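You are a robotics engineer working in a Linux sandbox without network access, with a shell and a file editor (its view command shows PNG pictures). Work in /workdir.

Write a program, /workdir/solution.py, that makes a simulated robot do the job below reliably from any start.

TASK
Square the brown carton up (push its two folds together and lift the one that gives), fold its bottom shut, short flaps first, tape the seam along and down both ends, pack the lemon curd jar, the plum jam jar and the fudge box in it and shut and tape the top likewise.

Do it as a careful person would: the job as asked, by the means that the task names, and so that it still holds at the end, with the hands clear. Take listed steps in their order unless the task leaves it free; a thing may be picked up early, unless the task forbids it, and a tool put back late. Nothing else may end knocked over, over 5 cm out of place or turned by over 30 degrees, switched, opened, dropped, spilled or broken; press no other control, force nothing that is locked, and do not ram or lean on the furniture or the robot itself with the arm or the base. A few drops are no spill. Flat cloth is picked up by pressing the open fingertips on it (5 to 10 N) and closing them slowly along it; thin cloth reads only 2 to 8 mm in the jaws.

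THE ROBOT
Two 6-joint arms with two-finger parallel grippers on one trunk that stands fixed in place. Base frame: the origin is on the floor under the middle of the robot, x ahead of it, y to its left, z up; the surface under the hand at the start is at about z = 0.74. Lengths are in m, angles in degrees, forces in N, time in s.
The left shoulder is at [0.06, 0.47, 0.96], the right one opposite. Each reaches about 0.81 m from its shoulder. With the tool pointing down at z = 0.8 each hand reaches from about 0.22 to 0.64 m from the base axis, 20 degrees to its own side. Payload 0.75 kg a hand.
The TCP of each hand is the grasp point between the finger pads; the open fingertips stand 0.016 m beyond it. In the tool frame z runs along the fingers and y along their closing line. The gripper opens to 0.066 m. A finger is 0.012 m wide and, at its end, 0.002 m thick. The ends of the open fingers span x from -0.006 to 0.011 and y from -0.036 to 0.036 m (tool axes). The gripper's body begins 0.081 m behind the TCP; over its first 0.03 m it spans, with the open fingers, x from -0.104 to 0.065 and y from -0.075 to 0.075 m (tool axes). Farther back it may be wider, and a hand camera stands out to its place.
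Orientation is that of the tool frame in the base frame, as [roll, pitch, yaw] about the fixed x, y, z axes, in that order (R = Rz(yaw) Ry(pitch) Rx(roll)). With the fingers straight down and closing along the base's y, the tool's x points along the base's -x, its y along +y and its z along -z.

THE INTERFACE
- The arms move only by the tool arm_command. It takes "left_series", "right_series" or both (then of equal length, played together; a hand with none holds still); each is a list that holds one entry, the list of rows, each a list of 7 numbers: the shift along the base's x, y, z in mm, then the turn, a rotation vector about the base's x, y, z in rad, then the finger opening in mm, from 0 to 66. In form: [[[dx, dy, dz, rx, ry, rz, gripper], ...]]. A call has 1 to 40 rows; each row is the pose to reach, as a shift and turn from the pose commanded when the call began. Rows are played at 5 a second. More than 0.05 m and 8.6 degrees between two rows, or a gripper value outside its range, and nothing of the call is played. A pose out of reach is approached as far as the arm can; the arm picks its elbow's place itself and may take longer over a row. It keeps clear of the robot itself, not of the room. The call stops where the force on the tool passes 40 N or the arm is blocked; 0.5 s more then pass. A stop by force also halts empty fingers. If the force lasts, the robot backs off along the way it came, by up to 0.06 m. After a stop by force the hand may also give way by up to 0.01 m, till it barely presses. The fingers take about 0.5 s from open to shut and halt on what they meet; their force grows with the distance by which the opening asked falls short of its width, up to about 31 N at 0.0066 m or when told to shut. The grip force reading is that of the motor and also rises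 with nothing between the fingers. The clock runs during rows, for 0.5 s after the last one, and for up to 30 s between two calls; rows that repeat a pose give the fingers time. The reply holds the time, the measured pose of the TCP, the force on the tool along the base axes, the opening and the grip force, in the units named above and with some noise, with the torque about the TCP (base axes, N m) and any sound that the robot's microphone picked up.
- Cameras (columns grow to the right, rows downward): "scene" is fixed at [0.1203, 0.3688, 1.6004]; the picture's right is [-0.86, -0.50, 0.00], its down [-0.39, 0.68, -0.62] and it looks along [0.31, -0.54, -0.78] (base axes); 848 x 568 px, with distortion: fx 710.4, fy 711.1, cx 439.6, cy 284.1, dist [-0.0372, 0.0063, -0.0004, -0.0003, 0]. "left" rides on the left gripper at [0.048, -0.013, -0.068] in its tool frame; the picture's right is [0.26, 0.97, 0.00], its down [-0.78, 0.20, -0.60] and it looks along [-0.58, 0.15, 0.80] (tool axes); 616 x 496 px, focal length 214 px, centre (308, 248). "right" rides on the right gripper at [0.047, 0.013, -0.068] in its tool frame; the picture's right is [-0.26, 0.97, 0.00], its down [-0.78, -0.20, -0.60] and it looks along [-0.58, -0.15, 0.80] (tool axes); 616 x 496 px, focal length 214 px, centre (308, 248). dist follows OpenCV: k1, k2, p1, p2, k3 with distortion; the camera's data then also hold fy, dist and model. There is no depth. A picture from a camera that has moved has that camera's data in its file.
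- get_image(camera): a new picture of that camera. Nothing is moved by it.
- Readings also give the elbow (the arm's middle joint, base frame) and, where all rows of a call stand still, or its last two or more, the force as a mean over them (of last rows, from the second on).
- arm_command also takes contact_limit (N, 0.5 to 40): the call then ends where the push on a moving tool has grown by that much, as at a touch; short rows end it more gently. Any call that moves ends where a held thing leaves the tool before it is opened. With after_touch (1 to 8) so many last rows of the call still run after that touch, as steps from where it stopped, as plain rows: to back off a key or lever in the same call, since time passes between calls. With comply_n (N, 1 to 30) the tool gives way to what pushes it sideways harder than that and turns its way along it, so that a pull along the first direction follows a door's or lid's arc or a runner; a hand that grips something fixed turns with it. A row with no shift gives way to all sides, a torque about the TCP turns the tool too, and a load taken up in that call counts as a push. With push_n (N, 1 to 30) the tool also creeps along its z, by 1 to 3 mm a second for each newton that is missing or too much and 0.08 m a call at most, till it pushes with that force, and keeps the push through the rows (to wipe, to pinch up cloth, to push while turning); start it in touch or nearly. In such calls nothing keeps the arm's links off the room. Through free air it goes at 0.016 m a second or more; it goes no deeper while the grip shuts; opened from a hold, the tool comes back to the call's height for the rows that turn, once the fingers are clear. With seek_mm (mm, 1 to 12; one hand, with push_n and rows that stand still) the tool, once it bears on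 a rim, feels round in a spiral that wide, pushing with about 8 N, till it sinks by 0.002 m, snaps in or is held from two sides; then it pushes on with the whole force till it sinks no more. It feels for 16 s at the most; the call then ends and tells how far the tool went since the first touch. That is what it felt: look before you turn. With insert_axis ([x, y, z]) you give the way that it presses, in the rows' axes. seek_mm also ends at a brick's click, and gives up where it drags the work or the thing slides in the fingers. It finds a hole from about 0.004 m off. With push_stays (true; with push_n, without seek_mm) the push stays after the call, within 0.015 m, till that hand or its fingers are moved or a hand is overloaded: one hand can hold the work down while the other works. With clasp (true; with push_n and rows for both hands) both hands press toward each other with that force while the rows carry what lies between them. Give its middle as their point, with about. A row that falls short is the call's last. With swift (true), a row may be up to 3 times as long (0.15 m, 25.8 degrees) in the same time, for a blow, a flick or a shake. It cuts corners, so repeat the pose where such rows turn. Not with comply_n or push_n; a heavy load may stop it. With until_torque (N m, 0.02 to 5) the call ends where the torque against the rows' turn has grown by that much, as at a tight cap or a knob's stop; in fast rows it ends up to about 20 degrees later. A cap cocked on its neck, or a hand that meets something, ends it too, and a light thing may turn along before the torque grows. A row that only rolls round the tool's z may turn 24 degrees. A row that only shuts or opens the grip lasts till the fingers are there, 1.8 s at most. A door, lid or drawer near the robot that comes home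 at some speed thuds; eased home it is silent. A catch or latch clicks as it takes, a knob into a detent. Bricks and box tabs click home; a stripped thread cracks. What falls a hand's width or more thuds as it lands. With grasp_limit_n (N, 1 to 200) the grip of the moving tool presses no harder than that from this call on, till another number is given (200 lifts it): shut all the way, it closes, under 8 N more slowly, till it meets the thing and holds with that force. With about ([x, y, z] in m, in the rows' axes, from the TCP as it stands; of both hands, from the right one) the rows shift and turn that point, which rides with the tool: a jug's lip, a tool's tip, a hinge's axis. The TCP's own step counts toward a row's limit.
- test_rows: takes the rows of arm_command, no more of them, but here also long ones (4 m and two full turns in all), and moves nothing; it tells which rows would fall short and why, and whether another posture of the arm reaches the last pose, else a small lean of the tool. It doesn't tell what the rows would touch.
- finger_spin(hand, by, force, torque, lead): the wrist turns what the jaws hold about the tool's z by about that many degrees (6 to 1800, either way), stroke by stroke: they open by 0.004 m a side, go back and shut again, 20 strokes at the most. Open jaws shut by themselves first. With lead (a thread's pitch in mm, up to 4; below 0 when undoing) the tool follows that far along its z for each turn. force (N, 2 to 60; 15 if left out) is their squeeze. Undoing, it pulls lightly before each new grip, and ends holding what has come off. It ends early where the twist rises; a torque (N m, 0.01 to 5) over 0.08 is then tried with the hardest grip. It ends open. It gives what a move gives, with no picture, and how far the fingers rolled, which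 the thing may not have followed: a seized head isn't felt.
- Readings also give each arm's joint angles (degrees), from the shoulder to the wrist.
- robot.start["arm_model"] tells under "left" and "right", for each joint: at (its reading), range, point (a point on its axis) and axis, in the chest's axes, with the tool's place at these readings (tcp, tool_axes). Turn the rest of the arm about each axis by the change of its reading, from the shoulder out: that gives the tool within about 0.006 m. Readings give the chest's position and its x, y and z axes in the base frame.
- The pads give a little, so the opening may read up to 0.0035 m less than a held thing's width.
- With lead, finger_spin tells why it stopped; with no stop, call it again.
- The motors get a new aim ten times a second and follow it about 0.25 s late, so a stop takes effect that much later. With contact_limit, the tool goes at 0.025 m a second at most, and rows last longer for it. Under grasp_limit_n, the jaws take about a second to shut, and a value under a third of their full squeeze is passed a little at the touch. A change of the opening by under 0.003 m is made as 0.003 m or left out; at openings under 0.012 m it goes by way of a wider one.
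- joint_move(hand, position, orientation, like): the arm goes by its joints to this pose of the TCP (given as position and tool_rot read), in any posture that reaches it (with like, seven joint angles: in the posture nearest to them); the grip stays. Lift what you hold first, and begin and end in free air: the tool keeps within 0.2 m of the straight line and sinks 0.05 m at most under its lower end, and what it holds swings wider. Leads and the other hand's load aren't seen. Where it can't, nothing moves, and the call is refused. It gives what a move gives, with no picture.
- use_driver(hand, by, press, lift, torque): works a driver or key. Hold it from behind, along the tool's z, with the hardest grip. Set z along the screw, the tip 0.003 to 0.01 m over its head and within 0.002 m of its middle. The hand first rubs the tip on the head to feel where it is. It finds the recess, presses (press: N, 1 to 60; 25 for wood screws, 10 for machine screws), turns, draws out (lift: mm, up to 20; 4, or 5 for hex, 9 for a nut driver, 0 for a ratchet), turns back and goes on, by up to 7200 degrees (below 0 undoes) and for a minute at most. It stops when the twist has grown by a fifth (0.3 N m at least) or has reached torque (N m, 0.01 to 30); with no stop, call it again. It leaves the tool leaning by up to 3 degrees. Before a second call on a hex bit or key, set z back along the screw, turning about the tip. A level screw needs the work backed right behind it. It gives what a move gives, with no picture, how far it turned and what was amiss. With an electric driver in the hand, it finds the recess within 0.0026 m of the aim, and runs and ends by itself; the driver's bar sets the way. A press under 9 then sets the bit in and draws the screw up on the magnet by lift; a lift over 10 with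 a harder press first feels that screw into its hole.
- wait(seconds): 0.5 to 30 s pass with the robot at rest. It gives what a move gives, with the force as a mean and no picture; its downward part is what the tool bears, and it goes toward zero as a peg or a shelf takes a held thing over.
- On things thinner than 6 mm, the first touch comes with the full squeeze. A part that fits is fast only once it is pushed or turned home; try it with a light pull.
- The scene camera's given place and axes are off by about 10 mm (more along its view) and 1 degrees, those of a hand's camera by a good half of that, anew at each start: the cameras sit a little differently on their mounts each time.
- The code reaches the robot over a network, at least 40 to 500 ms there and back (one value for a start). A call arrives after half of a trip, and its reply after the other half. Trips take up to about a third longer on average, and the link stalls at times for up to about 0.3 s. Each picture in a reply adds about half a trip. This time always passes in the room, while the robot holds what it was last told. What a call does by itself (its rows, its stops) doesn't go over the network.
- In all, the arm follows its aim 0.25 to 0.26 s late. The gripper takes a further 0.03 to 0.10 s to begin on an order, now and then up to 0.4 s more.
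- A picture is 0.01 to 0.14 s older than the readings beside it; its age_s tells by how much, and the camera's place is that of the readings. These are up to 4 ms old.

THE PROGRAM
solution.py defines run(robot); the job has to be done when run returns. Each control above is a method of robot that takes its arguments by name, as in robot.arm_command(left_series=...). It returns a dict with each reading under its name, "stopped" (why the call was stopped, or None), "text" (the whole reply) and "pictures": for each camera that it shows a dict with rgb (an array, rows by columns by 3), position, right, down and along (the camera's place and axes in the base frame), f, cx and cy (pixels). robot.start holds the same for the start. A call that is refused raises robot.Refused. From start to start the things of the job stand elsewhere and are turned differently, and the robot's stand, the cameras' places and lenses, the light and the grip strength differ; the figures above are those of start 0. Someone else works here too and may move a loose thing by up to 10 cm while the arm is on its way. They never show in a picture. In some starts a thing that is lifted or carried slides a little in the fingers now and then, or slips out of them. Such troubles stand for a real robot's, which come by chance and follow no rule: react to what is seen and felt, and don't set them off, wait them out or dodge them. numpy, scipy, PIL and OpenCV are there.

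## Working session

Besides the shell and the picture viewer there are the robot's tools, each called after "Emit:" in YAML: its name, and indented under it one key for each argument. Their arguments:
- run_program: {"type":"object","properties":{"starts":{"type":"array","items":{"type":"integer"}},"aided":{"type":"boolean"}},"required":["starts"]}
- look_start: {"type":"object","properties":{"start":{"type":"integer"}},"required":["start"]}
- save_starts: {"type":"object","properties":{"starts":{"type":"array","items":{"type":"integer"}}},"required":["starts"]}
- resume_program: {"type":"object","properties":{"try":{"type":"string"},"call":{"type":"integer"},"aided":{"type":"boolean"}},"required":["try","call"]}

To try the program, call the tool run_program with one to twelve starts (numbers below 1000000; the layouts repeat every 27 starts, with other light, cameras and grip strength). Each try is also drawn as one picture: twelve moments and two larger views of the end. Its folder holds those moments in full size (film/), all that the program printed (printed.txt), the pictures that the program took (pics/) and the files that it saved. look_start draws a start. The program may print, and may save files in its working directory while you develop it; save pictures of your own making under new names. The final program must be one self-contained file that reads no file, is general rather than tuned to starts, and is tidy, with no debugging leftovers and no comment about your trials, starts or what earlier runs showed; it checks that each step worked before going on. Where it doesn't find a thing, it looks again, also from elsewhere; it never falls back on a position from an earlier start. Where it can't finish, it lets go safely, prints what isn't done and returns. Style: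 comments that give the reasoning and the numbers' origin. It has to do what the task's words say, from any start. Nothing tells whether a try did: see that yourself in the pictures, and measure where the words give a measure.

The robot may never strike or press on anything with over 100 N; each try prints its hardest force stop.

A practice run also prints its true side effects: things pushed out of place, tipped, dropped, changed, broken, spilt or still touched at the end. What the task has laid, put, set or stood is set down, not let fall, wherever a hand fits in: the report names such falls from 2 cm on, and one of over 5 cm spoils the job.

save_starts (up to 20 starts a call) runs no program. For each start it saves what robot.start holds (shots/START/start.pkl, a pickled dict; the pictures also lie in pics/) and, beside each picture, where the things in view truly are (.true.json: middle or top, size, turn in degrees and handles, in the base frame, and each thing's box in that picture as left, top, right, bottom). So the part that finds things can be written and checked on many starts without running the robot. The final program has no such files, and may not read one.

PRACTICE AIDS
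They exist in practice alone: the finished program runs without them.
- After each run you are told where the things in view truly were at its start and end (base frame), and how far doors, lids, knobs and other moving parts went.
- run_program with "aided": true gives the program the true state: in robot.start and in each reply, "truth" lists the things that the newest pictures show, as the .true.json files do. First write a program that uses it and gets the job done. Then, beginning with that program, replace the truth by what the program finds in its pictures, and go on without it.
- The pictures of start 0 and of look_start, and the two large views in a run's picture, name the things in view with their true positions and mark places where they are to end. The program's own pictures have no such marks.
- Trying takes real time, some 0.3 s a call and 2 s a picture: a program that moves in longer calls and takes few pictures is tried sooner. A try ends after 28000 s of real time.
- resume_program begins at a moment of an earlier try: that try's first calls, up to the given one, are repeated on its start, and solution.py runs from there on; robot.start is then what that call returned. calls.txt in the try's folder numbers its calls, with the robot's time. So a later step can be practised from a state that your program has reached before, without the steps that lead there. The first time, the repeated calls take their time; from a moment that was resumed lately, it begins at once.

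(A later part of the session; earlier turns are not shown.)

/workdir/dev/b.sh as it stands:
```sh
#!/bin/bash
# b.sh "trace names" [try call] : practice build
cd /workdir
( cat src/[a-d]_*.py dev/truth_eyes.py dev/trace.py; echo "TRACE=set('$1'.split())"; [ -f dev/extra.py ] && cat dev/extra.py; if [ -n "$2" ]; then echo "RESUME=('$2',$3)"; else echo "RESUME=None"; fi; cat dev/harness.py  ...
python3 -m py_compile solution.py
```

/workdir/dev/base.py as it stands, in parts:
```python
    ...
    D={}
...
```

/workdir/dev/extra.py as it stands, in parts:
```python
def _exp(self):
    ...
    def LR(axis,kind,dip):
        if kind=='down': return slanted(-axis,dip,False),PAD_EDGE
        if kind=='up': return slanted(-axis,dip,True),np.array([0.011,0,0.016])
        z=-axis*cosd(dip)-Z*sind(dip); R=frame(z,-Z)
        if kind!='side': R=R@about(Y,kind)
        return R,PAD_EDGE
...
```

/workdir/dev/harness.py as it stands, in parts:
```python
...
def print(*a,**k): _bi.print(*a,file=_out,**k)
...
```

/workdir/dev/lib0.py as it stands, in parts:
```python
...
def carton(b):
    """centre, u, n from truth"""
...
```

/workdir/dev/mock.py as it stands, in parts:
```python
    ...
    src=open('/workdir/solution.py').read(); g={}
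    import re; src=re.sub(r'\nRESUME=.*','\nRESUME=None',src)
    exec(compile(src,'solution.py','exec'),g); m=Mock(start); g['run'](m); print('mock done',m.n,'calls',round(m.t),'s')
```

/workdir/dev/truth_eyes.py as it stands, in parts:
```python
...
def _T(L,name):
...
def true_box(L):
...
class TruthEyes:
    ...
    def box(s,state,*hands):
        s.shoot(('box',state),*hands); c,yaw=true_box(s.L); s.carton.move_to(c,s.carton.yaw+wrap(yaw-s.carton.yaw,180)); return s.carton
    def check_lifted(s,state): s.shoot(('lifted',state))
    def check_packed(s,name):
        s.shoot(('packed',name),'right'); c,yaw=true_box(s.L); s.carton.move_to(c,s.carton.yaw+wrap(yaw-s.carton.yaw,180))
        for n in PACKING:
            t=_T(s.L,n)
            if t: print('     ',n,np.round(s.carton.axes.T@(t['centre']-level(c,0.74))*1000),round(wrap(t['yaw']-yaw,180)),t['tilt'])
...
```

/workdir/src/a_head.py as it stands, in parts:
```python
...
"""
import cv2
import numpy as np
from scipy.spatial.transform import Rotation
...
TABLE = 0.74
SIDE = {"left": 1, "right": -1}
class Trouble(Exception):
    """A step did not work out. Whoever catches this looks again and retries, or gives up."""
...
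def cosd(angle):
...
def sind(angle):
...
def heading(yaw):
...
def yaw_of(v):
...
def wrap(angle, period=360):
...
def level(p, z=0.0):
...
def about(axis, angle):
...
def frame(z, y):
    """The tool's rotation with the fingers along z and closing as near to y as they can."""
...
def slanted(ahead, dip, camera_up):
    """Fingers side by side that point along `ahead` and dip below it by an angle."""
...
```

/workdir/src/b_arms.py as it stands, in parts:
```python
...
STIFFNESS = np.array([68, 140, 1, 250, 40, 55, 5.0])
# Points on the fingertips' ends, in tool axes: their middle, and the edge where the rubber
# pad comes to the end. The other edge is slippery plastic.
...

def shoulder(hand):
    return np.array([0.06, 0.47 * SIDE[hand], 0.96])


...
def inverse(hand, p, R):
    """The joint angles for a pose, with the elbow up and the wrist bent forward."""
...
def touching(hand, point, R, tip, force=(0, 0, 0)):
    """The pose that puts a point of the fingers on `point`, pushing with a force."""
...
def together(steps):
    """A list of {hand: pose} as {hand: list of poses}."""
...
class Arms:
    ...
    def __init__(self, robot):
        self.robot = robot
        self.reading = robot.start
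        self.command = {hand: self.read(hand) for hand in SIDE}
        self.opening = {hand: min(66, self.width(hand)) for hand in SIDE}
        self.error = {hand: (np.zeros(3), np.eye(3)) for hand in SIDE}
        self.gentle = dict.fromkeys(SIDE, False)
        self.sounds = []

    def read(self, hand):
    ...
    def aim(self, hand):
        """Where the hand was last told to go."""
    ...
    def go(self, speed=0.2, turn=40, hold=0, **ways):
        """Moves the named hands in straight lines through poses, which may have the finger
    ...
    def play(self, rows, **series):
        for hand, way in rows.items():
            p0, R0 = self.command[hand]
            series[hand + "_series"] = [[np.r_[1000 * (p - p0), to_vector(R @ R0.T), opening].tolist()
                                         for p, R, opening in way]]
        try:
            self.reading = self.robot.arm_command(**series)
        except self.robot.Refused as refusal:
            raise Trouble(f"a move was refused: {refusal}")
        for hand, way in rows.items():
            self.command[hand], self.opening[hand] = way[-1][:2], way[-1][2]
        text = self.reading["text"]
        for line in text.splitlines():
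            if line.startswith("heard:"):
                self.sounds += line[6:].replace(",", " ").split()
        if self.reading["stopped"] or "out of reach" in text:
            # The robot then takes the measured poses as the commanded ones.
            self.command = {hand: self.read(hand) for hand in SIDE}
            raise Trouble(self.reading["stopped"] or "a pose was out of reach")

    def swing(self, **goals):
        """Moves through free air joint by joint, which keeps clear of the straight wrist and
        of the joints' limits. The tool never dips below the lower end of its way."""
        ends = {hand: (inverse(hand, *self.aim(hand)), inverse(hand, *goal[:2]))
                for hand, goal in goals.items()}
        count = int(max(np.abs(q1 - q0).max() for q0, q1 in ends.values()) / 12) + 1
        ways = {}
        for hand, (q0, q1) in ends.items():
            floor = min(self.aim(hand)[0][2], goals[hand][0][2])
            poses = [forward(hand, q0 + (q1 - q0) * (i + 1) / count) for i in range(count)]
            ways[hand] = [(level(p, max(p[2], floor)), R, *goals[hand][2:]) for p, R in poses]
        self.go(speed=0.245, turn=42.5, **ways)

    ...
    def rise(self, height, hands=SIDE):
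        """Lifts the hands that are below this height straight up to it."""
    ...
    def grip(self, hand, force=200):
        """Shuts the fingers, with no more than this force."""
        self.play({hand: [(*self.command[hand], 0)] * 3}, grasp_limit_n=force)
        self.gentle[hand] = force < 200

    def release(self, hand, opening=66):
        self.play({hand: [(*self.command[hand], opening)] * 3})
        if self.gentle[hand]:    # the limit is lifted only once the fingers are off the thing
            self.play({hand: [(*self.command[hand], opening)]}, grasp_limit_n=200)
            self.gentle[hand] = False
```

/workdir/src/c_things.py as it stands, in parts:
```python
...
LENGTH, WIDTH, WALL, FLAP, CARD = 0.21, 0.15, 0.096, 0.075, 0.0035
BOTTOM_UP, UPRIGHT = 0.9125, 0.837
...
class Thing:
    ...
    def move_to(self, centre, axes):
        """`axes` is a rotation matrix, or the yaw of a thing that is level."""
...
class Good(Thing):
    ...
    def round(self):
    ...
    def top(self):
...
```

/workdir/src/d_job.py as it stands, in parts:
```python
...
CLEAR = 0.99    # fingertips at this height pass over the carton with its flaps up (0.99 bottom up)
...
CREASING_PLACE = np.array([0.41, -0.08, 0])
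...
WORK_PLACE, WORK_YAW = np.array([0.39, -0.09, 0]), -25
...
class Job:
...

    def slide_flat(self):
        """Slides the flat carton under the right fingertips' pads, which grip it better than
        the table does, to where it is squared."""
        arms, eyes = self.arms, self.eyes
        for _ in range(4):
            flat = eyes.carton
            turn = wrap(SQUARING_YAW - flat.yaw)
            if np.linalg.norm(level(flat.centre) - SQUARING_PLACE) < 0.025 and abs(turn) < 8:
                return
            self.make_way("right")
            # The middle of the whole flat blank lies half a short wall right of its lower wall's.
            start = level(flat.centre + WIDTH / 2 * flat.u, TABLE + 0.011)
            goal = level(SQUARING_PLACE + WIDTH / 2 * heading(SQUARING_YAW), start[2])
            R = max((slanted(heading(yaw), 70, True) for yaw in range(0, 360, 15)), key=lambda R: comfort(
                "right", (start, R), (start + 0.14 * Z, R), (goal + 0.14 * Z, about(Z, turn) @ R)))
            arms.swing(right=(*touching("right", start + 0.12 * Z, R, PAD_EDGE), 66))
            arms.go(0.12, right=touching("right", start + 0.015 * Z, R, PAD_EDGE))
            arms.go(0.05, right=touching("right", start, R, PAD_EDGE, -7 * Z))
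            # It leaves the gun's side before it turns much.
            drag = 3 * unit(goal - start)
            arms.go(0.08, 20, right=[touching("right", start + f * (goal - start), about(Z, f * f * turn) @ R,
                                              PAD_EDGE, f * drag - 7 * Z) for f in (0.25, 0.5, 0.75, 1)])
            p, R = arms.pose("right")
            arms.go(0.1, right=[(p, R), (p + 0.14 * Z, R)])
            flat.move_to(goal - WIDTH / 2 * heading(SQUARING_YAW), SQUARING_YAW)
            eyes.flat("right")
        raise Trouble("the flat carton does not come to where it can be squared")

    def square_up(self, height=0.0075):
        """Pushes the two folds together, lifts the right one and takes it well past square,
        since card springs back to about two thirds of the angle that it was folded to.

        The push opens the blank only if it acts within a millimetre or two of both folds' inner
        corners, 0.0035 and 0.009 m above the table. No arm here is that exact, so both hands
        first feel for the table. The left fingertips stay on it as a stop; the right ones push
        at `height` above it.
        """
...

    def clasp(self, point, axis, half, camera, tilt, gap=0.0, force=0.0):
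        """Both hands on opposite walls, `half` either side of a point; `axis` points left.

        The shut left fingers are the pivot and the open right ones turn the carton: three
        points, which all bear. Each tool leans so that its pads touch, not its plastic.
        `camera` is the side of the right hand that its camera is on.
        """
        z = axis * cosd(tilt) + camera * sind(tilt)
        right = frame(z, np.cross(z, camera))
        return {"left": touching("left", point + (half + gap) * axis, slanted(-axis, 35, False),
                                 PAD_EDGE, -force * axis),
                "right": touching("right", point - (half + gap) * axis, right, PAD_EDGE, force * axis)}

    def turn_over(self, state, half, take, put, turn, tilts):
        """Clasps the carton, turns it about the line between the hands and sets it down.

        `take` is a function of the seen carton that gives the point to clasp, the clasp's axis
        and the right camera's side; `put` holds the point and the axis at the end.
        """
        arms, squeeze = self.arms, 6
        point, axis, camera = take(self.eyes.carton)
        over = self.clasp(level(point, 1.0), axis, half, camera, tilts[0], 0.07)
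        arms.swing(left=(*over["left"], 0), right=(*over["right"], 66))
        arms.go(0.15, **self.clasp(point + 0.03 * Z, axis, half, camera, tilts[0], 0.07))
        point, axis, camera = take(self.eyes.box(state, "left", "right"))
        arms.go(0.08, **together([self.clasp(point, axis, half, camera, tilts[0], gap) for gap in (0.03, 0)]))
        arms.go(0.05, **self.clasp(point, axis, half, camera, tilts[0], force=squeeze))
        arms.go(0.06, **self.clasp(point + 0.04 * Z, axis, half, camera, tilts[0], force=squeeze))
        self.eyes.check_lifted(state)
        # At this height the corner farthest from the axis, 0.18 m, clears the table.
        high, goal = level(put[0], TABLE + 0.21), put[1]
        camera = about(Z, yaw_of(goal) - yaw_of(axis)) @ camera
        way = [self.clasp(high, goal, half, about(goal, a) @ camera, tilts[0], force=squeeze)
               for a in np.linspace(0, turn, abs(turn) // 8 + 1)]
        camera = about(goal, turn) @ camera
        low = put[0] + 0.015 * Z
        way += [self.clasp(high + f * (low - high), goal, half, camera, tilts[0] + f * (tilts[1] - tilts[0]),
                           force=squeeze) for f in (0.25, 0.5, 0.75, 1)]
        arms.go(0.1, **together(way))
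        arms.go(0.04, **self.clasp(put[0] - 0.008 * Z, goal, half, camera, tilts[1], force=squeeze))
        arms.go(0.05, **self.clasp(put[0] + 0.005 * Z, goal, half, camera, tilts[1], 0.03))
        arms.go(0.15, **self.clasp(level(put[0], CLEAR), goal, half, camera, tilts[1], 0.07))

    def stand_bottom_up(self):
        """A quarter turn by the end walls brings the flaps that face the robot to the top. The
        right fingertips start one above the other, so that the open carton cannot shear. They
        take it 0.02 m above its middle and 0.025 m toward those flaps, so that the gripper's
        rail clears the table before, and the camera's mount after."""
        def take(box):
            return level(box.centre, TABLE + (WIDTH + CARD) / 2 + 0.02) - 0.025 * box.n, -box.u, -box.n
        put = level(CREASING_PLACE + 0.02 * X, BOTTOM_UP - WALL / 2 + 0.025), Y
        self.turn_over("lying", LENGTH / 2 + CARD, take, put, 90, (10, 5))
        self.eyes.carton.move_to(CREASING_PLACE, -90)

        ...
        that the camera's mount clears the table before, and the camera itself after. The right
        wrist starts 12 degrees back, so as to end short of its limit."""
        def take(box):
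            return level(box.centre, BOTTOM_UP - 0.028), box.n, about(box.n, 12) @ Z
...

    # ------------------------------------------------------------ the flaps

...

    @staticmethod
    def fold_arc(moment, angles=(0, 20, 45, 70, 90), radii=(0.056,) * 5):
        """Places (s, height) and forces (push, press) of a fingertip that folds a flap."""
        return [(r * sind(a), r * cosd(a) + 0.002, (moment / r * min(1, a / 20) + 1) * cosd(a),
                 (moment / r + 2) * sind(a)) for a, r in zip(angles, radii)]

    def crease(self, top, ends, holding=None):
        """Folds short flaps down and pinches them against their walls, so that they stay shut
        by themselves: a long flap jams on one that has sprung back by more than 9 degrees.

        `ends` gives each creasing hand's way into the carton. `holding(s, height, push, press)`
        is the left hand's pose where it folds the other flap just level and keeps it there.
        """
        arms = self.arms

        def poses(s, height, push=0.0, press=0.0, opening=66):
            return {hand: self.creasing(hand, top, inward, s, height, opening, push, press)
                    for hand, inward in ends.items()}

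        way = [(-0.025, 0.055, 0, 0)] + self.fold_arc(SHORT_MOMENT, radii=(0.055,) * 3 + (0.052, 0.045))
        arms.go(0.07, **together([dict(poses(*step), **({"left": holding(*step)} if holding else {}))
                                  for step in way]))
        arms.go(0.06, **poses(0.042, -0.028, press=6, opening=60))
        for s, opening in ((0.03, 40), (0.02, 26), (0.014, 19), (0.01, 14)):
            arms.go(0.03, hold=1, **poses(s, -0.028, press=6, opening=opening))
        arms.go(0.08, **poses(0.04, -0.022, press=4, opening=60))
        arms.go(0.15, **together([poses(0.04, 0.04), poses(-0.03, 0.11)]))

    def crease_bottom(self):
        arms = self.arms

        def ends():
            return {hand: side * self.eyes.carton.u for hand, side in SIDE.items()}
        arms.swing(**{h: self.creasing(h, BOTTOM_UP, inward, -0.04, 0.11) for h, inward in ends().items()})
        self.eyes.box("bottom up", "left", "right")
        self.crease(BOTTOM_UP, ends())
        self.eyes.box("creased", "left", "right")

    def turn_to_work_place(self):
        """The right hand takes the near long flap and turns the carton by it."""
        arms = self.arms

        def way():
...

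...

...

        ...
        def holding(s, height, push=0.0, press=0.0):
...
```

View /tmp/a.png

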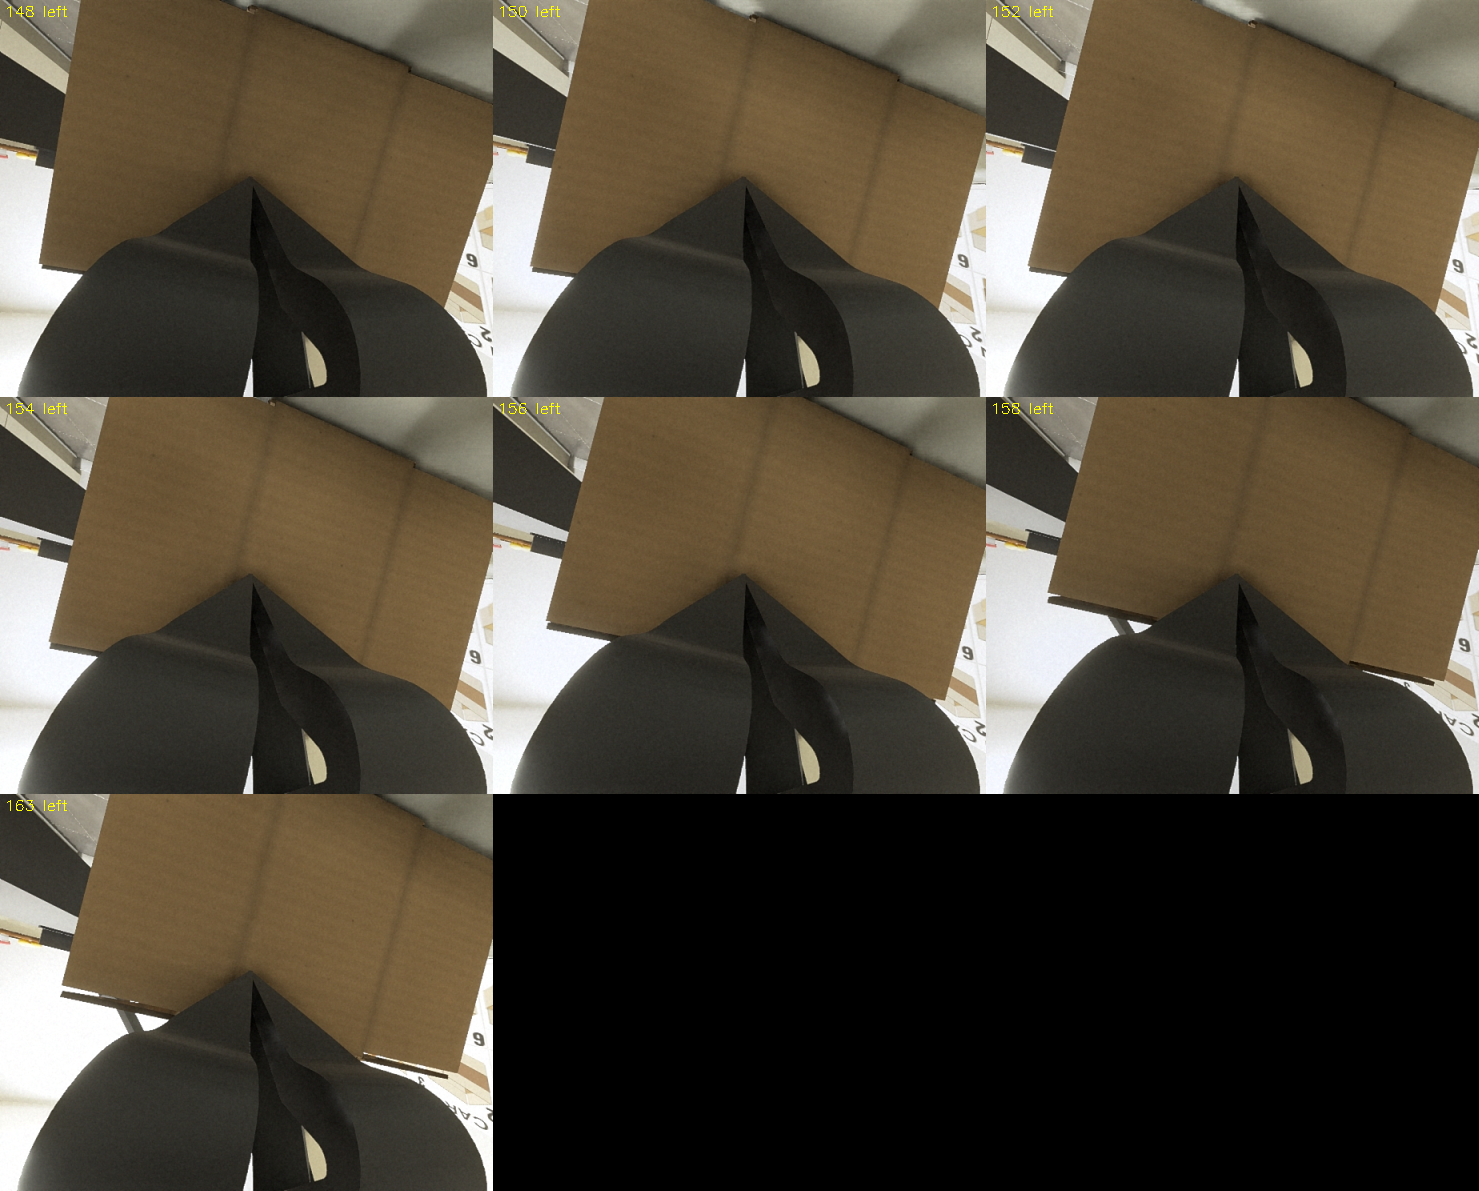

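```bash
cd /workdir && rm dev/extra.py && python3 - <<'EOF'
s=open('src/d_job.py').read()
a=s.index('    def clasp(self'); b=s.index('    # ------------------------------------------------------------ the flaps')
new='''    @staticmethod
    def clasp(point, axis, camera, half, force=0.0):
        """Both hands on opposite walls, `half` either side of a point; `axis` points left.

        The shut left fingers are the pivot and the open right ones turn the carton: three
        points, which all bear. `camera` is the side of the right hand that its camera is on.
        """
        z = axis * cosd(GRIPPING) + camera * sind(GRIPPING)
        return {"left": (*touching("left", point + half * axis, slanted(-axis, GRIPPING, False), PAD,
                                   -force * axis), 0),
                "right": (*touching("right", point - half * axis, frame(z, np.cross(z, camera)), PAD,
                                    force * axis), 66)}

    def quarter_turn(self, state, half, take, put, turn):
        """Clasps the carton, turns it about the line between the hands and sets it down.

        `take` is a function of the seen carton that gives the point to clasp, the clasp's axis
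        and the right camera's side; `put` holds the point and the axis at the end.
        """
        arms, squeeze = self.arms, 8
        point, axis, camera = take(self.eyes.carton)
        if arms.aim("left")[0][2] > 0.93:
            arms.swing(**self.clasp(level(point, 1.0), axis, camera, half + 0.07))
        arms.go(0.15, **self.clasp(point + 0.03 * Z, axis, camera, half + 0.07))
        point, axis, camera = take(self.eyes.box(state, "left", "right"))
        arms.go(0.08, **together([self.clasp(point, axis, camera, half + gap) for gap in (0.03, 0)]))
        arms.go(0.05, **self.clasp(point, axis, camera, half, squeeze))
        half = (arms.point("left", PAD) - arms.point("right", PAD)) @ axis / 2
        arms.go(0.06, **self.clasp(point + 0.035 * Z, axis, camera, half, squeeze))
        self.eyes.check_lifted(state)

        def turned(f, height, half=half, force=squeeze):
            """The edge that the carton turns over stays at this height above the table."""
            z = TABLE + height + (point[2] - TABLE) * cosd(90 * f) + (put[0][2] - TABLE) * sind(90 * f)
            spin = about(Z, f * wrap(yaw_of(put[1]) - yaw_of(axis)))
            return self.clasp(level(point + f * (put[0] - point), z), spin @ axis,
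                              spin @ about(axis, f * turn) @ camera, half, force)
        arms.go(0.1, **together([turned(f, 0.035) for f in np.linspace(0, 1, 13)]))
        arms.go(0.04, **turned(1, -0.008))
        arms.go(0.06, **together([turned(1, 0, half, 0), turned(1, 0.01, half + 0.05, 0)]))

    def stand_bottom_up(self):
        """A quarter turn by the end walls brings the flaps that face the robot to the top. The
        right fingertips start one above the other, so that the open carton cannot shear. They
        take it 0.02 m above its middle and 0.02 m toward those flaps, so that the gripper's
        rail clears the table before, and the camera's mount after."""
        def take(box):
            return level(box.centre, TABLE + (WIDTH + CARD) / 2 + 0.02) - 0.02 * box.n, -box.u, -box.n
        put = level(CREASING_PLACE + 0.02 * X, BOTTOM_UP - WALL / 2 + 0.02), Y
        self.quarter_turn("lying", LENGTH / 2 + CARD, take, put, 90)
        self.arms.rise(CLEAR)
        self.eyes.carton.move_to(CREASING_PLACE, -90)

    def stand_upright(self):
        """Two quarter turns by the long walls. The hands take them 0.025 m below the upper edge
        that they have when the carton stands, so that the gripper stays clear of the table. The
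        right wrist is 10 degrees back throughout, so as to end short of its limit."""
        u, n, inset = heading(WORK_YAW), heading(WORK_YAW + 90), WALL / 2 - 0.025
        half, on_end = WIDTH / 2 + CARD, TABLE + (LENGTH + CARD) / 2
        self.quarter_turn("taped", half, lambda box: (level(box.centre, BOTTOM_UP - 0.025), box.n, Z),
                          (level(WORK_PLACE - inset * u, on_end), n), -90)
        self.eyes.carton.move_to(WORK_PLACE, WORK_YAW)
        self.quarter_turn("on end", half, lambda box: (level(box.centre + inset * box.u, on_end), box.n,
                                                       about(box.n, 10) @ -box.u),
                          (level(WORK_PLACE, UPRIGHT - 0.025), n), -90)
        self.arms.rise(CLEAR)
        self.eyes.carton.move_to(WORK_PLACE, WORK_YAW)

'''
s=s[:a]+new+s[b:]
# slide_flat with the pads
a=s.index('    def slide_flat(self'); b=s.index('    def square_up(self')
s=s[:a]+s[a:b].replace('PAD_EDGE','PAD').replace('slanted(heading(yaw), 70, True)','slanted(heading(yaw), 90 - GRIPPING, True)')+s[b:]
s=s.replace('PAD_EDGE','EDGE')
open('src/d_job.py','w').write(s)
s=open('src/b_arms.py').read()
a=s.index('# Points on the fingertips'); b=s.index('def shoulder')
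s=s[:a]+'''# Points on the fingertips' ends, in tool axes: their middle, their rubber pad, and their edge
# on the side away from the camera, which is slippery.
TIP, PAD, EDGE = np.array([[0.0025, 0, 0.016], [0, 0, 0.016], [-0.006, 0, 0.016]])
# The pads' ends grip card only while the fingers lean between -12 and 20 degrees off its normal.
GRIPPING = 6


'''+s[b:]
open('src/b_arms.py','w').write(s)
s=open('dev/truth_eyes.py').read()
s=s.replace("""c,yaw=true_box(s.L); s.carton.move_to(c,s.carton.yaw+wrap(yaw-s.carton.yaw,180)); return s.carton""","""c,yaw=true_box(s.L)
        if state=='on end':
            a,b=[_T(s.L,'brown carton'+n) for n in ('',' back wall')]
            if not (a and b): print('   (no truth)'); return s.carton
            c=(np.array(a['centre'])+b['centre'])/2; yaw=yaw_of(np.array(a['centre'])-b['centre'])+90
        s.carton.move_to(c,s.carton.yaw+wrap(yaw-s.carton.yaw,180)); return s.carton""")
open('dev/truth_eyes.py','w').write(s)
EOF
sed -i 's/turn_over/quarter_turn/' dev/tr; python3 dev/dry.py all 11 | cut -c1-220 | grep -i "stand_\|slide\|TROUBLE\|calls"; python3 dev/dry.py first $(seq 0 26) | cut -c1-200
```

```text
  ! left [('quarter_turn', 679), ('stand_upright', 718)] arms.go(0.15, **self.clasp(point + 0.03 * Z, axis, camera, h reach 0.563 q [  26   65    0   55   85   87 -119] p [0.48 0.05 0.87]
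  ! left [('quarter_turn', 681), ('stand_upright', 718)] arms.go(0.08, **together([self.clasp(point, axis, camera, ha reach 0.573 q [  33   70    0   49   88   80 -119] p [ 0.45 -0.01  0.84]
  ! left [('quarter_turn', 682), ('stand_upright', 718)] arms.go(0.05, **self.clasp(point, axis, camera, half, squeez reach 0.573 q [  36   70    0   49   89   80 -119] p [ 0.42 -0.04  0.84]
  ! left [('quarter_turn', 684), ('stand_upright', 718)] arms.go(0.06, **self.clasp(point + 0.035 * Z, axis, camera,  reach 0.572 q [  37   69    0   50   89   80 -118] p [ 0.42 -0.04  0.85]
  ! left [('quarter_turn', 693), ('stand_upright', 718)] arms.go(0.1, **together([turned(f, 0.035) for f in np.linspa reach 0.571 q [  38   66    0   51   89   79 -116] p [ 0.41 -0.06  0.87]
  ! left [('quarter_turn', 694), ('stand_upright', 718)] arms.go(0.04, **turned(1, -0.008)) reach 0.563 q [  39   72    0   55   91   78 -126] p [ 0.39 -0.05  0.8 ]
  ! right [('quarter_turn', 694), ('stand_upright', 718)] arms.go(0.04, **turned(1, -0.008)) reach 0.293 q [  32   47    0  133  145   85 -171] p [ 0.36 -0.15  0.8 ]
  ! left [('quarter_turn', 695), ('stand_upright', 718)] arms.go(0.06, **together([turned(1, 0, half, 0), turned(1, 0 reach 0.562 q [  38   72    0   55   91   78 -126] p [ 0.4  -0.04  0.8 ]
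  ! right [('quarter_turn', 695), ('stand_upright', 718)] arms.go(0.06, **together([turned(1, 0, half, 0), turned(1, 0 reach 0.247 q [  24   44    0  143  138   89 -174] p [ 0.34 -0.2   0.82]
  ! right [('stand_upright', 721), ('work', 1062)] self.arms.rise(CLEAR) reach 0.235 q [  24   36    0  146  138   86 -171] p [ 0.34 -0.2   0.85]
11 calls 290 time 666 ['rl40', 'lf0[0.33 0.09]', 'rf20', 'lp40[0.33 0.09]', 'rp20']
    ('slide_flat', 'right') reach 0.546 q6 42 margin 19 low 0.763
    ('stand_bottom_up', 'left') reach 0.447 q6 61 margin 13 low 0.775
    ('stand_bottom_up', 'right') reach 0.422 q6 60 margin 22 low 0.741
    ('stand_upright', 'left') reach 0.573 q6 78 margin -2 low 0.744
    ('stand_upright', 'right') reach 0.409 q6 50 margin 1 low 0.746
0 calls 66 time 134 ['rl10', 'lp10[0.35 0.06]', 'rp10', 'lf0[0.35 0.06]', 'rf20']
1 calls 66 time 137 ['rl30', 'lp30[0.33 0.1 ]', 'rp20', 'lf0[0.33 0.1 ]', 'rf30']
2 calls 54 time 115 ['rl10', 'rp20', 'lf0[ 0.33 -0.03]', 'rf0']
3 calls 41 time 95 ['rl0', 'rf10', 'rp40']
4 calls 55 time 121 ['rp30', 'rl40', 'lf0[0.43 0.04]', 'rf30']
5 calls 53 time 116 ['rf0', 'rl30', 'lp30[ 0.33 -0.03]', 'rp0']
6 calls 53 time 118 ['rf10', 'rp30', 'll30[0.33 0.02]', 'rl0']
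7 calls 54 time 116 ['rp30', 'rl50', 'lf0[0.33 0.11]', 'rf30']
  ! left [('draw_nearer', 498), ('clear_goods', 541)] arms.go(0.05, left=[touching("left", top - way * X, R, EDGE, reach 0.493 q [ 39  48   0  82  62  16 105] p [0.51 0.04 0.77]
  ! left [('draw_nearer', 499), ('clear_goods', 541)] arms.shift(left=0.12 * Z) reach 0.491 q [ 39  45   0  83  53  18 114] p [0.51 0.04 0.8 ]
8 calls 46 time 108 ['rl20', 'rp40', 'DRAW', 'rf40']
9 calls 54 time 112 ['rl10', 'rp30', 'lf0[0.33 0.01]', 'rf0']
  ! left [('move_good', 481), ('clear_goods', 539)] self.arms.swing(**{hand: raised(goal, 0.1)}) reach 0.589 q [48 55  0 39  0 87 78] p [0.45 0.04 0.87]
10 calls 66 time 135 ['rp40', 'lf0[0.45 0.04]', 'rf30', 'll0[0.43 0.06]', 'rl30']
11 calls 66 time 145 ['rl40', 'lf0[0.33 0.09]', 'rf20', 'lp40[0.33 0.09]', 'rp20']
12 calls 53 time 119 ['rf40', 'rl40', 'lp20[0.33 0.06]', 'rp10']
  ! right [('pick', 449), ('move_good', 479)] arms.swing(**{hand: (*raised(pose, 0.1), 66)}) reach 0.589 q [ 57  56   0  39  20  81 -81] p [0.33 0.06 0.86]
  ! right [('pick', 464), ('move_good', 479)] arms.shift(0.1, **{hand: 0.1 * Z}) reach 0.589 q [ 57  56   0  39  20  81 -81] p [0.33 0.06 0.86]
13 calls 66 time 144 ['rp10', 'lf0[0.33 0.06]', 'rf20', 'll30[0.33 0.06]', 'rl10']
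14 calls 66 time 144 ['rl20', 'lf0[0.33 0.05]', 'rf10', 'lp20[0.33 0.05]', 'rp10']
  ! right [('pick', 449), ('move_good', 479)] arms.swing(**{hand: (*raised(pose, 0.1), 66)}) reach 0.588 q [ 62  55   0  39   0  86 -88] p [0.33 0.04 0.87]
  ! right [('pick', 464), ('move_good', 479)] arms.shift(0.1, **{hand: 0.1 * Z}) reach 0.588 q [ 62  55   0  39   0  86 -88] p [0.33 0.04 0.87]
15 calls 66 time 138 ['rp40', 'lf10[0.33 0.04]', 'rf0', 'll20[0.33 0.04]', 'rl10']
16 calls 77 time 162 ['lf20[0.33 0.06]', 'rf20', 'll40[0.33 0.06]', 'rl10', 'lp40[0.33 0.06]', 'rp10']
17 calls 54 time 117 ['rp20', 'rl40', 'lf30[0.33 0.03]', 'rf0']
18 calls 66 time 140 ['rl30', 'lf0[0.33 0.09]', 'rf20', 'lp40[0.33 0.09]', 'rp20']
19 calls 53 time 114 ['rf0', 'rl20', 'lp40[ 0.33 -0.08]', 'rp0']
20 calls 54 time 115 ['rl10', 'rp40', 'lf20[0.33 0.04]', 'rf0']
21 calls 66 time 134 ['rl0', 'lf10[ 0.33 -0.08]', 'rf0', 'lp40[ 0.33 -0.08]', 'rp0']
22 calls 66 time 139 ['rl30', 'lp10[0.33 0.09]', 'rp20', 'lf0[0.33 0.09]', 'rf20']
23 calls 66 time 141 ['rl20', 'lf10[0.33 0.13]', 'rf40', 'lp0[0.33 0.13]', 'rp30']
24 calls 54 time 113 ['rl40', 'lf0[0.33 0.04]', 'rf0', 'rp40']
  ! right [('pick', 458), ('move_good', 479)] arms.shift(0.08, **{hand: -0.035 * Z}) reach 0.561 q [ 35  61   0  56  31  16 -37] p [ 0.63 -0.04  0.79]
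  ! right [('pick', 460), ('move_good', 479)] arms.grip(hand, 200 if seen.round else FUDGE_GRIP) reach 0.561 q [ 35  61   0  56  31  16 -37] p [ 0.63 -0.04  0.79]
  ! right [('pick', 464), ('move_good', 479)] arms.shift(0.1, **{hand: 0.1 * Z}) reach 0.560 q [ 35  59   0  56  28  17 -34] p [ 0.63 -0.04  0.81]
25 calls 41 time 93 ['rf20', 'rl30', 'rp50']
26 calls 81 time 165 ['lp0[ 0.33 -0.03]', 'rp0', 'll0[ 0.33 -0.03]', 'rl0', 'DRAW', 'lf30[ 0.33 -0.07]', 'rf0']
```

```bash
cd /workdir && cat > /tmp/t1.py <<'EOF'
exec(open('/workdir/dev/base.py').read())
half=WIDTH/2+CARD
for place,yaw in (((0.39,-0.09),-25),((0.38,-0.08),-22),((0.38,-0.07),-20),((0.37,-0.06),-15)):
  for dip in (6,11):
    u,n=heading(yaw),heading(yaw+90); P=np.array([*place,0]); o=[]
    for du,z in ((0,0.8875),(-0.04,0.839),(0.006,0.872),(-0.025,0.809)):
        pt=P+du*u+z*Z
        l=touching('left',pt+half*n,slanted(-n,dip,False),PAD,-8*n); o.append(inverse('left',*l)[1])
    cam=-Z; cam=about(n,10)@cam; zz=n*cosd(6)+cam*sind(6)
    print(place,yaw,dip,np.round(o),[np.round(inverse('right',*touching('right',pt-(half+g)*n,frame(zz,np.cross(zz,cam)),PAD))) for g in (0,0.03)])
EOF
python3 /tmp/t1.py
```

```text
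(0.39, -0.09) -25 6 [58. 58. 61. 64.] [array([  33.,   45.,    0.,  141.,  148.,   89., -173.]), array([  29.,   46.,    0.,  145.,  143.,   93., -177.])]
(0.39, -0.09) -25 11 [56. 55. 59. 62.] [array([  33.,   45.,    0.,  141.,  148.,   89., -173.]), array([  29.,   46.,    0.,  145.,  143.,   93., -177.])]
(0.38, -0.08) -22 6 [53. 54. 56. 60.] [array([  34.,   45.,    0.,  140.,  145.,   88., -173.]), array([  29.,   46.,    0.,  144.,  140.,   92., -176.])]
(0.38, -0.08) -22 11 [50. 51. 53. 57.] [array([  34.,   45.,    0.,  140.,  145.,   88., -173.]), array([  29.,   46.,    0.,  144.,  140.,   92., -176.])]
(0.38, -0.07) -20 6 [50. 52. 53. 58.] [array([  33.,   45.,    0.,  138.,  142.,   86., -172.]), array([  29.,   45.,    0.,  142.,  138.,   90., -175.])]
(0.38, -0.07) -20 11 [48. 49. 51. 55.] [array([  33.,   45.,    0.,  138.,  142.,   86., -172.]), array([  29.,   45.,    0.,  142.,  138.,   90., -175.])]
(0.37, -0.06) -15 6 [45. 48. 48. 54.] [array([  32.,   45.,    0.,  136.,  136.,   84., -170.]), array([  27.,   45.,    0.,  140.,  131.,   87., -173.])]
(0.37, -0.06) -15 11 [42. 45. 45. 51.] [array([  32.,   45.,    0.,  136.,  136.,   84., -170.]), array([  27.,   45.,    0.,  140.,  131.,   87., -173.])]
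```

```bash
cd /workdir && python3 - <<'EOF'
s=open('src/d_job.py').read()
a=s.index('    def stand_upright(self'); b=s.index('    # ------------------------------------------------------------ the flaps')
new='''    def stand_upright(self):
        """Two quarter turns by the long walls. The hands take them 0.025 m below the upper edge
        that they have when the carton stands, so that the gripper stays clear of the table. The
        second time they take them nearer the robot, for the left arm's reach, and with the right
        wrist 20 degrees back, so that it ends short of its limit."""
        u, n, inset = heading(WORK_YAW), heading(WORK_YAW + 90), WALL / 2 - 0.025
        half, on_end = WIDTH / 2 + CARD, TABLE + (LENGTH + CARD) / 2

        def first(box):
            return level(box.centre, BOTTOM_UP - 0.025), box.n, Z

        def second(box):
            return level(box.centre + inset * box.u, on_end + 0.025), box.n, about(box.n, 20) @ -box.u
        self.quarter_turn("taped", half, first, (level(WORK_PLACE - 2 * inset * u, on_end), n), -90)
        self.eyes.carton.move_to(WORK_PLACE - inset * u, WORK_YAW)
        self.quarter_turn("on end", half, second, (level(WORK_PLACE - 0.025 * u, UPRIGHT - 0.025), n), -90)
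        self.arms.rise(CLEAR)
        self.eyes.carton.move_to(WORK_PLACE, WORK_YAW)

'''
s=s[:a]+new+s[b:]
s=s.replace("force * axis), 66)}","force * axis), 56)}").replace("- 0.02 * box.n, -box.u, -box.n","- 0.025 * box.n, -box.u, -box.n").replace("BOTTOM_UP - WALL / 2 + 0.02), Y","BOTTOM_UP - WALL / 2 + 0.025), Y").replace("above its middle and 0.02 m toward","above its middle and 0.025 m toward")
open('src/d_job.py','w').write(s)
EOF
python3 dev/dry.py all 11 | cut -c1-220 | grep -i "stand_\|slide\|TROUBLE\|calls"; bash dev/b.sh "$(cat dev/tr)" 060_start11 142
```

```text
  ! left [('quarter_turn', 694), ('stand_upright', 724)] arms.go(0.04, **turned(1, -0.008)) reach 0.539 q [  39   67    0   66   93   78 -133] p [ 0.37 -0.03  0.8 ]
  ! left [('quarter_turn', 695), ('stand_upright', 724)] arms.go(0.06, **together([turned(1, 0, half, 0), turned(1, 0 reach 0.538 q [  38   67    0   66   93   78 -133] p [ 0.38 -0.02  0.8 ]
11 calls 290 time 664 ['rl40', 'lf0[0.33 0.09]', 'rf20', 'lp40[0.33 0.09]', 'rp20']
    ('slide_flat', 'right') reach 0.546 q6 42 margin 19 low 0.763
    ('stand_bottom_up', 'left') reach 0.446 q6 61 margin 12 low 0.775
    ('stand_bottom_up', 'right') reach 0.422 q6 60 margin 22 low 0.746
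    ('stand_upright', 'left') reach 0.546 q6 78 margin 3 low 0.744
    ('stand_upright', 'right') reach 0.409 q6 50 margin 9 low 0.743
```

Emit:
resume_program:
  try: "060_start11"
  call: 142
  aided: true

```text
start 11: the program ran to its end; ended at 232 s after 21 calls; force stops 0; side effects: gift carton left is still touched; gift carton left bottom is still touched; gift carton right bottom is still touched; gift carton front bottom is still touched; gift carton back bottom is still touched; picture: runs/065_start11/film.png
truly, at the start (base frame, m): brown carton middle [0.494, -0.057, 0.742], turned -88.0 degrees; lemon curd jar middle [0.336, 0.157, 0.772], turned 67.0 degrees; brown carton inside top [0.452, -0.058, 0.818], turned -88.0 degrees; plum jam jar middle [0.69, 0.217, 0.772], turned 40.0 degrees; fudge box middle [0.558, 0.223, 0.757], turned 90.0 degrees; brown carton left bottom flap middle [0.411, -0.029, 0.748], turned to 0.0 degrees (shut 90.0, open 0.0); brown carton front bottom flap middle [0.408, -0.06, 0.742], turned to 0.0 degrees (shut 90.0, open 0.0); brown carton back bottom flap middle [0.413, -0.209, 0.751], turned to 0.0 degrees (shut 90.0, open 0.0); brown carton left wall middle [0.493, -0.027, 0.748], turned to 2.0 degrees (shut 90.0, open 0.0); brown carton right bottom flap middle [0.418, -0.239, 0.744], turned to -0.0 degrees (shut 90.0, open 0.0); brown carton back wall middle [0.499, -0.207, 0.751], turned to 178.0 degrees (shut 90.0, open 0.0); brown carton left top flap middle [0.576, -0.024, 0.748], turned to 0.0 degrees (shut 90.0, open 0.0); brown carton right wall middle [0.5, -0.237, 0.744], turned to 2.0 degrees (shut 90.0, open 0.0); brown carton front top flap middle [0.581, -0.054, 0.742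], turned to 0.0 degrees (shut 90.0, open 0.0); brown carton back top flap middle [0.586, -0.204, 0.751], turned to 0.0 degrees (shut 90.0, open 0.0)
truly, at the end (base frame, m): brown carton middle [0.32, -0.073, 0.864], turned -94.0 degrees; brown carton inside top [0.397, -0.078, 0.906], turned -94.0 degrees; brown carton left bottom flap middle [0.403, 0.012, 0.874], turned to 153.8 degrees (shut 90.0, open 0.0); brown carton right bottom flap middle [0.391, -0.167, 0.875], turned to 151.9 degrees (shut 90.0, open 0.0); brown carton left wall middle [0.404, 0.029, 0.864], turned to 89.9 degrees (shut 90.0, open 0.0); brown carton right wall middle [0.39, -0.185, 0.864], turned to 89.9 degrees (shut 90.0, open 0.0); brown carton left top flap middle [0.404, 0.029, 0.782], turned to 0.0 degrees (shut 90.0, open 0.0); brown carton right top flap middle [0.39, -0.185, 0.782], turned to -0.0 degrees (shut 90.0, open 0.0); brown carton back wall middle [0.474, -0.083, 0.864], turned to 90.1 degrees (shut 90.0, open 0.0); brown carton back bottom flap middle [0.473, -0.083, 0.95], turned to 0.7 degrees (shut 90.0, open 0.0); brown carton front bottom flap middle [0.319, -0.073, 0.95], turned to -2.3 degrees (shut 90.0, open 0.0); brown carton front top flap middle [0.322, -0.073, 0.778], turned to 2.0 degrees (shut 90.0, open 0.0); brown carton back top flap middle [0.474, -0.083, 0.778], turned to -0.5 degrees (shut 90.0, open 0.0); red tape gun middle [0.549, -0.487, 0.769], turned -13.0 degrees; carton leaflet middle [0.812, -0.106, 0.873], turned -85.0 degrees
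truly, parts that move: brown carton left bottom flap turns from 90 (shut) to 0 (open) degrees: 0 at the start, 0 to 153.8 on the way, 153.8 at the end; brown carton front bottom flap turns from 90 (shut) to 0 (open) degrees: 0 at the start, -2.9 to 0.1 on the way, -2.3 at the end; brown carton back bottom flap turns from 90 (shut) to 0 (open) degrees: 0 at the start, 0 to 0.7 on the way, 0.7 at the end; brown carton left wall turns from 90 (shut) to 0 (open) degrees: 2 at the start, 2 to 96.1 on the way, 89.9 at the end; brown carton right bottom flap turns from 90 (shut) to 0 (open) degrees: -0 at the start, -0 to 151.9 on the way, 151.9 at the end; brown carton back wall turns from 90 (shut) to 0 (open) degrees: 178 at the start, 83.9 to 178 on the way, 90.1 at the end; brown carton left top flap turns from 90 (shut) to 0 (open) degrees: 0 at the start, 0 to 0 on the way, 0 at the end; brown carton right wall turns from 90 (shut) to 0 (open) degrees: 2 at the start, 2 to 96.1 on the way, 89.9 at the end
<run_path>.Trouble: stopped in row 2 (left hand): the held thing left the tool; the commanded pose is now the measured one
```

```bash
cd /workdir && sed -n '/live from here/,$p' runs/065_start11/out.txt | cut -c1-200 | head -120
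```

```text
======== live from here
[142] t=193.9 look ('box', 'lying') C[0.407, -0.029, 0.742] y-85 t0 lw=85 
[143] quarter_turn:678 l [ 365  156 1005] e[1 0 3] F[ 0 -1  3] w0 r [ 401 -230 1004] e[-1  1  4] F[2 0 2] w56  C[0.407, -0.029, 0.742] y-85 t0 lw=85 
[144] quarter_turn:679 l [361 157 871] e[-3  1  3] F[-4  2  4] w0 r [ 397 -230  873] e[-5  0  6] F[-6  0  3] w56  C[0.407, -0.029, 0.742] y-85 t0 lw=85 
[147] t=204.0 look ('box', 'lying') C[0.407, -0.029, 0.742] y-85 t0 lw=85 
[148] quarter_turn:681 l [369  90 840] e[-1  3  2] F[-4  6  4] w0 r [ 392 -166  841] e[-3 -5  4] F[-6 -5  5] w56  C[0.409, -0.028, 0.742] y-85 t0 lw=87 
[149] quarter_turn:682 l [371  90 840] e[11 14 -2] F[-4 12  3] w0 r [ 393 -165  841] e[ 10 -18   3] F[ -4 -12   5] w56  C[0.411, -0.033, 0.742] y-85 t0 lw=90 
[150] quarter_turn:684 l [369  90 866] e[ 10  11 -11] F[ 5  5 -7] w0 r [ 393 -165  867] e[  9 -15  -5] F[ 6 -8 -7] w56  C[0.409, -0.034, 0.767] y-85 t1 lw=90 
[151] t=208.5 look ('lifted', 'lying') C[0.408, -0.034, 0.767] y-85 t1 lw=90 
[152] quarter_turn:693 l [430  50 925] e[18 19 -3] F[-6 13  2] w0 r [ 428 -206  928] e[  9 -15   6] F[ 1 -9  2] w56  C[0.326, -0.077, 0.891] y-93 t89 lw=96 
[153] quarter_turn:694 l [431  49 889] e[18 18  2] F[-5 11  7] w0 r [ 428 -208  889] e[ 10 -16   9] F[ -5 -11   9] w56  C[0.325, -0.08, 0.864] y-94 t90 lw=96 
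[154] quarter_turn:695 l [430  97 890] e[  0  -1 -12] F[ 6 -3 -7] w0 r [ 429 -258  894] e[-1  0 -4] F[ 6  0 -6] w56  C[0.325, -0.079, 0.864] y-94 t90 lw=95 
[159] t=224.1 look ('box', 'bottom up') C[0.325, -0.079, 0.864] y-94 t90 lw=95 
[160] crease:759 l [405  17 915] e[-1 -4  8] F[ 3 -6  8] w66 r [ 391 -170  921] e[-3  5 10] F[1 4 6] w66  C[0.324, -0.075, 0.864] y-93 t90 rbf=91 lbf=98 lw=92 ftf=2 
[161] crease:761 l [405  20 882] e[ 0 -2  7] F[ 2 -2  5] w60 r [ 393 -175  891] e[ 0  1 10] F[2 2 6] w60  C[0.324, -0.075, 0.864] y-93 t90 lbf=135 lw=92 rbf=129 fbf=-3 ftf=2 
[162] crease:763 l [401  18 880] e[-4 -6  3] F[ 4 -7  6] w40 r [ 390 -173  888] e[-2  4  5] F[2 5 2] w41  C[0.321, -0.074, 0.864] y-93 t90 lbf=144 rbf=137 lw=90 fbf=-2 ftf=2 
[163] TROUBLE in ['crease', 'crease_bottom', 'work'] 763 stopped in row 2 (left hand): the held thing left the tool; the commanded pose is now the measured one
[163] crease:763 l [401  20 879] e[0 0 0] F[-1  2  1] w26 r [ 389 -177  885] e[0 0 0] F[0 0 0] w26  C[0.32, -0.073, 0.864] y-94 t90 lbf=154 rbf=152 lw=90 fbf=-2 ftf=2 
Traceback (most recent call last):
  File "solution.py", line 1245, in run
    try: _run(REC)
         ~~~~^^^^^
  File "solution.py", line 1078, in run
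    Job(robot).work()
    ~~~~~~~~~~~~~~~^^
  File "solution.py", line 1060, in work
    self.crease_bottom()
    ~~~~~~~~~~~~~~~~~~^^
  File "solution.py", line 774, in crease_bottom
    self.crease(BOTTOM_UP, ends())
    ~~~~~~~~~~~^^^^^^^^^^^^^^^^^^^
  File "solution.py", line 763, in crease
    arms.go(0.03, hold=1, **poses(s, -0.028, press=6, opening=opening))
    ~~~~~~~^^^^^^^^^^^^^^^^^^^^^^^^^^^^^^^^^^^^^^^^^^^^^^^^^^^^^^^^^^^^
  File "solution.py", line 233, in go
    self.play({hand: way[first:first + 40] for hand, way in rows.items()})
    ~~~~~~~~~^^^^^^^^^^^^^^^^^^^^^^^^^^^^^^^^^^^^^^^^^^^^^^^^^^^^^^^^^^^^^
  File "solution.py", line 1175, in _traced
    try: _play(s,rows,**kw)
         ~~~~~^^^^^^^^^^^^^
  File "solution.py", line 253, in play
    raise Trouble(self.reading["stopped"] or "a pose was out of reach")
<run_path>.Trouble: stopped in row 2 (left hand): the held thing left the tool; the commanded pose is now the measured one
```

```bash
cd /workdir && python3 - <<'EOF'
s=open('src/b_arms.py').read()
a=s.index('        if self.reading["stopped"] or "out of reach" in text:'); b=s.index('    def swing(')
s=s[:a]+'''        stop = self.reading["stopped"]
        if stop or "out of reach" in text:
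            # The robot then takes the measured poses as the commanded ones.
            self.command = {hand: self.read(hand) for hand in SIDE}
            if not stop or "left the tool" not in stop or any(self.holding.values()):
                raise Trouble(stop or "a pose was out of reach")
            # Only a flap has got away from between the fingers, as it should.
            done = int(re.search(r"row (\\d+)", stop)[1])
            self.play({hand: way[done:] or way[-1:] for hand, way in rows.items()})

'''+s[b:]
s=s.replace("        self.gentle = dict.fromkeys(SIDE, False)\n","        self.holding = dict.fromkeys(SIDE, 0)    # the force that each hand was told to grip with\n")
s=s.replace("        self.gentle[hand] = force < 200\n","        self.holding[hand] = force\n")
a=s.index('    def release(')
s=s[:a]+'''    def release(self, hand, opening=66):
        force, self.holding[hand] = self.holding[hand], 0
        self.play({hand: [(*self.command[hand], opening)] * 3})
        if 0 < force < 200:    # the limit is lifted only once the fingers are off the thing
            self.play({hand: [(*self.command[hand], opening)]}, grasp_limit_n=200)


'''
open('src/b_arms.py','w').write(s)
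s=open('src/a_head.py').read()
s=s.replace("import cv2\n","import re\n\nimport cv2\n")
open('src/a_head.py','w').write(s)
EOF
bash dev/b.sh "$(cat dev/tr)" 065_start11 159
```

```text
(no output)
```

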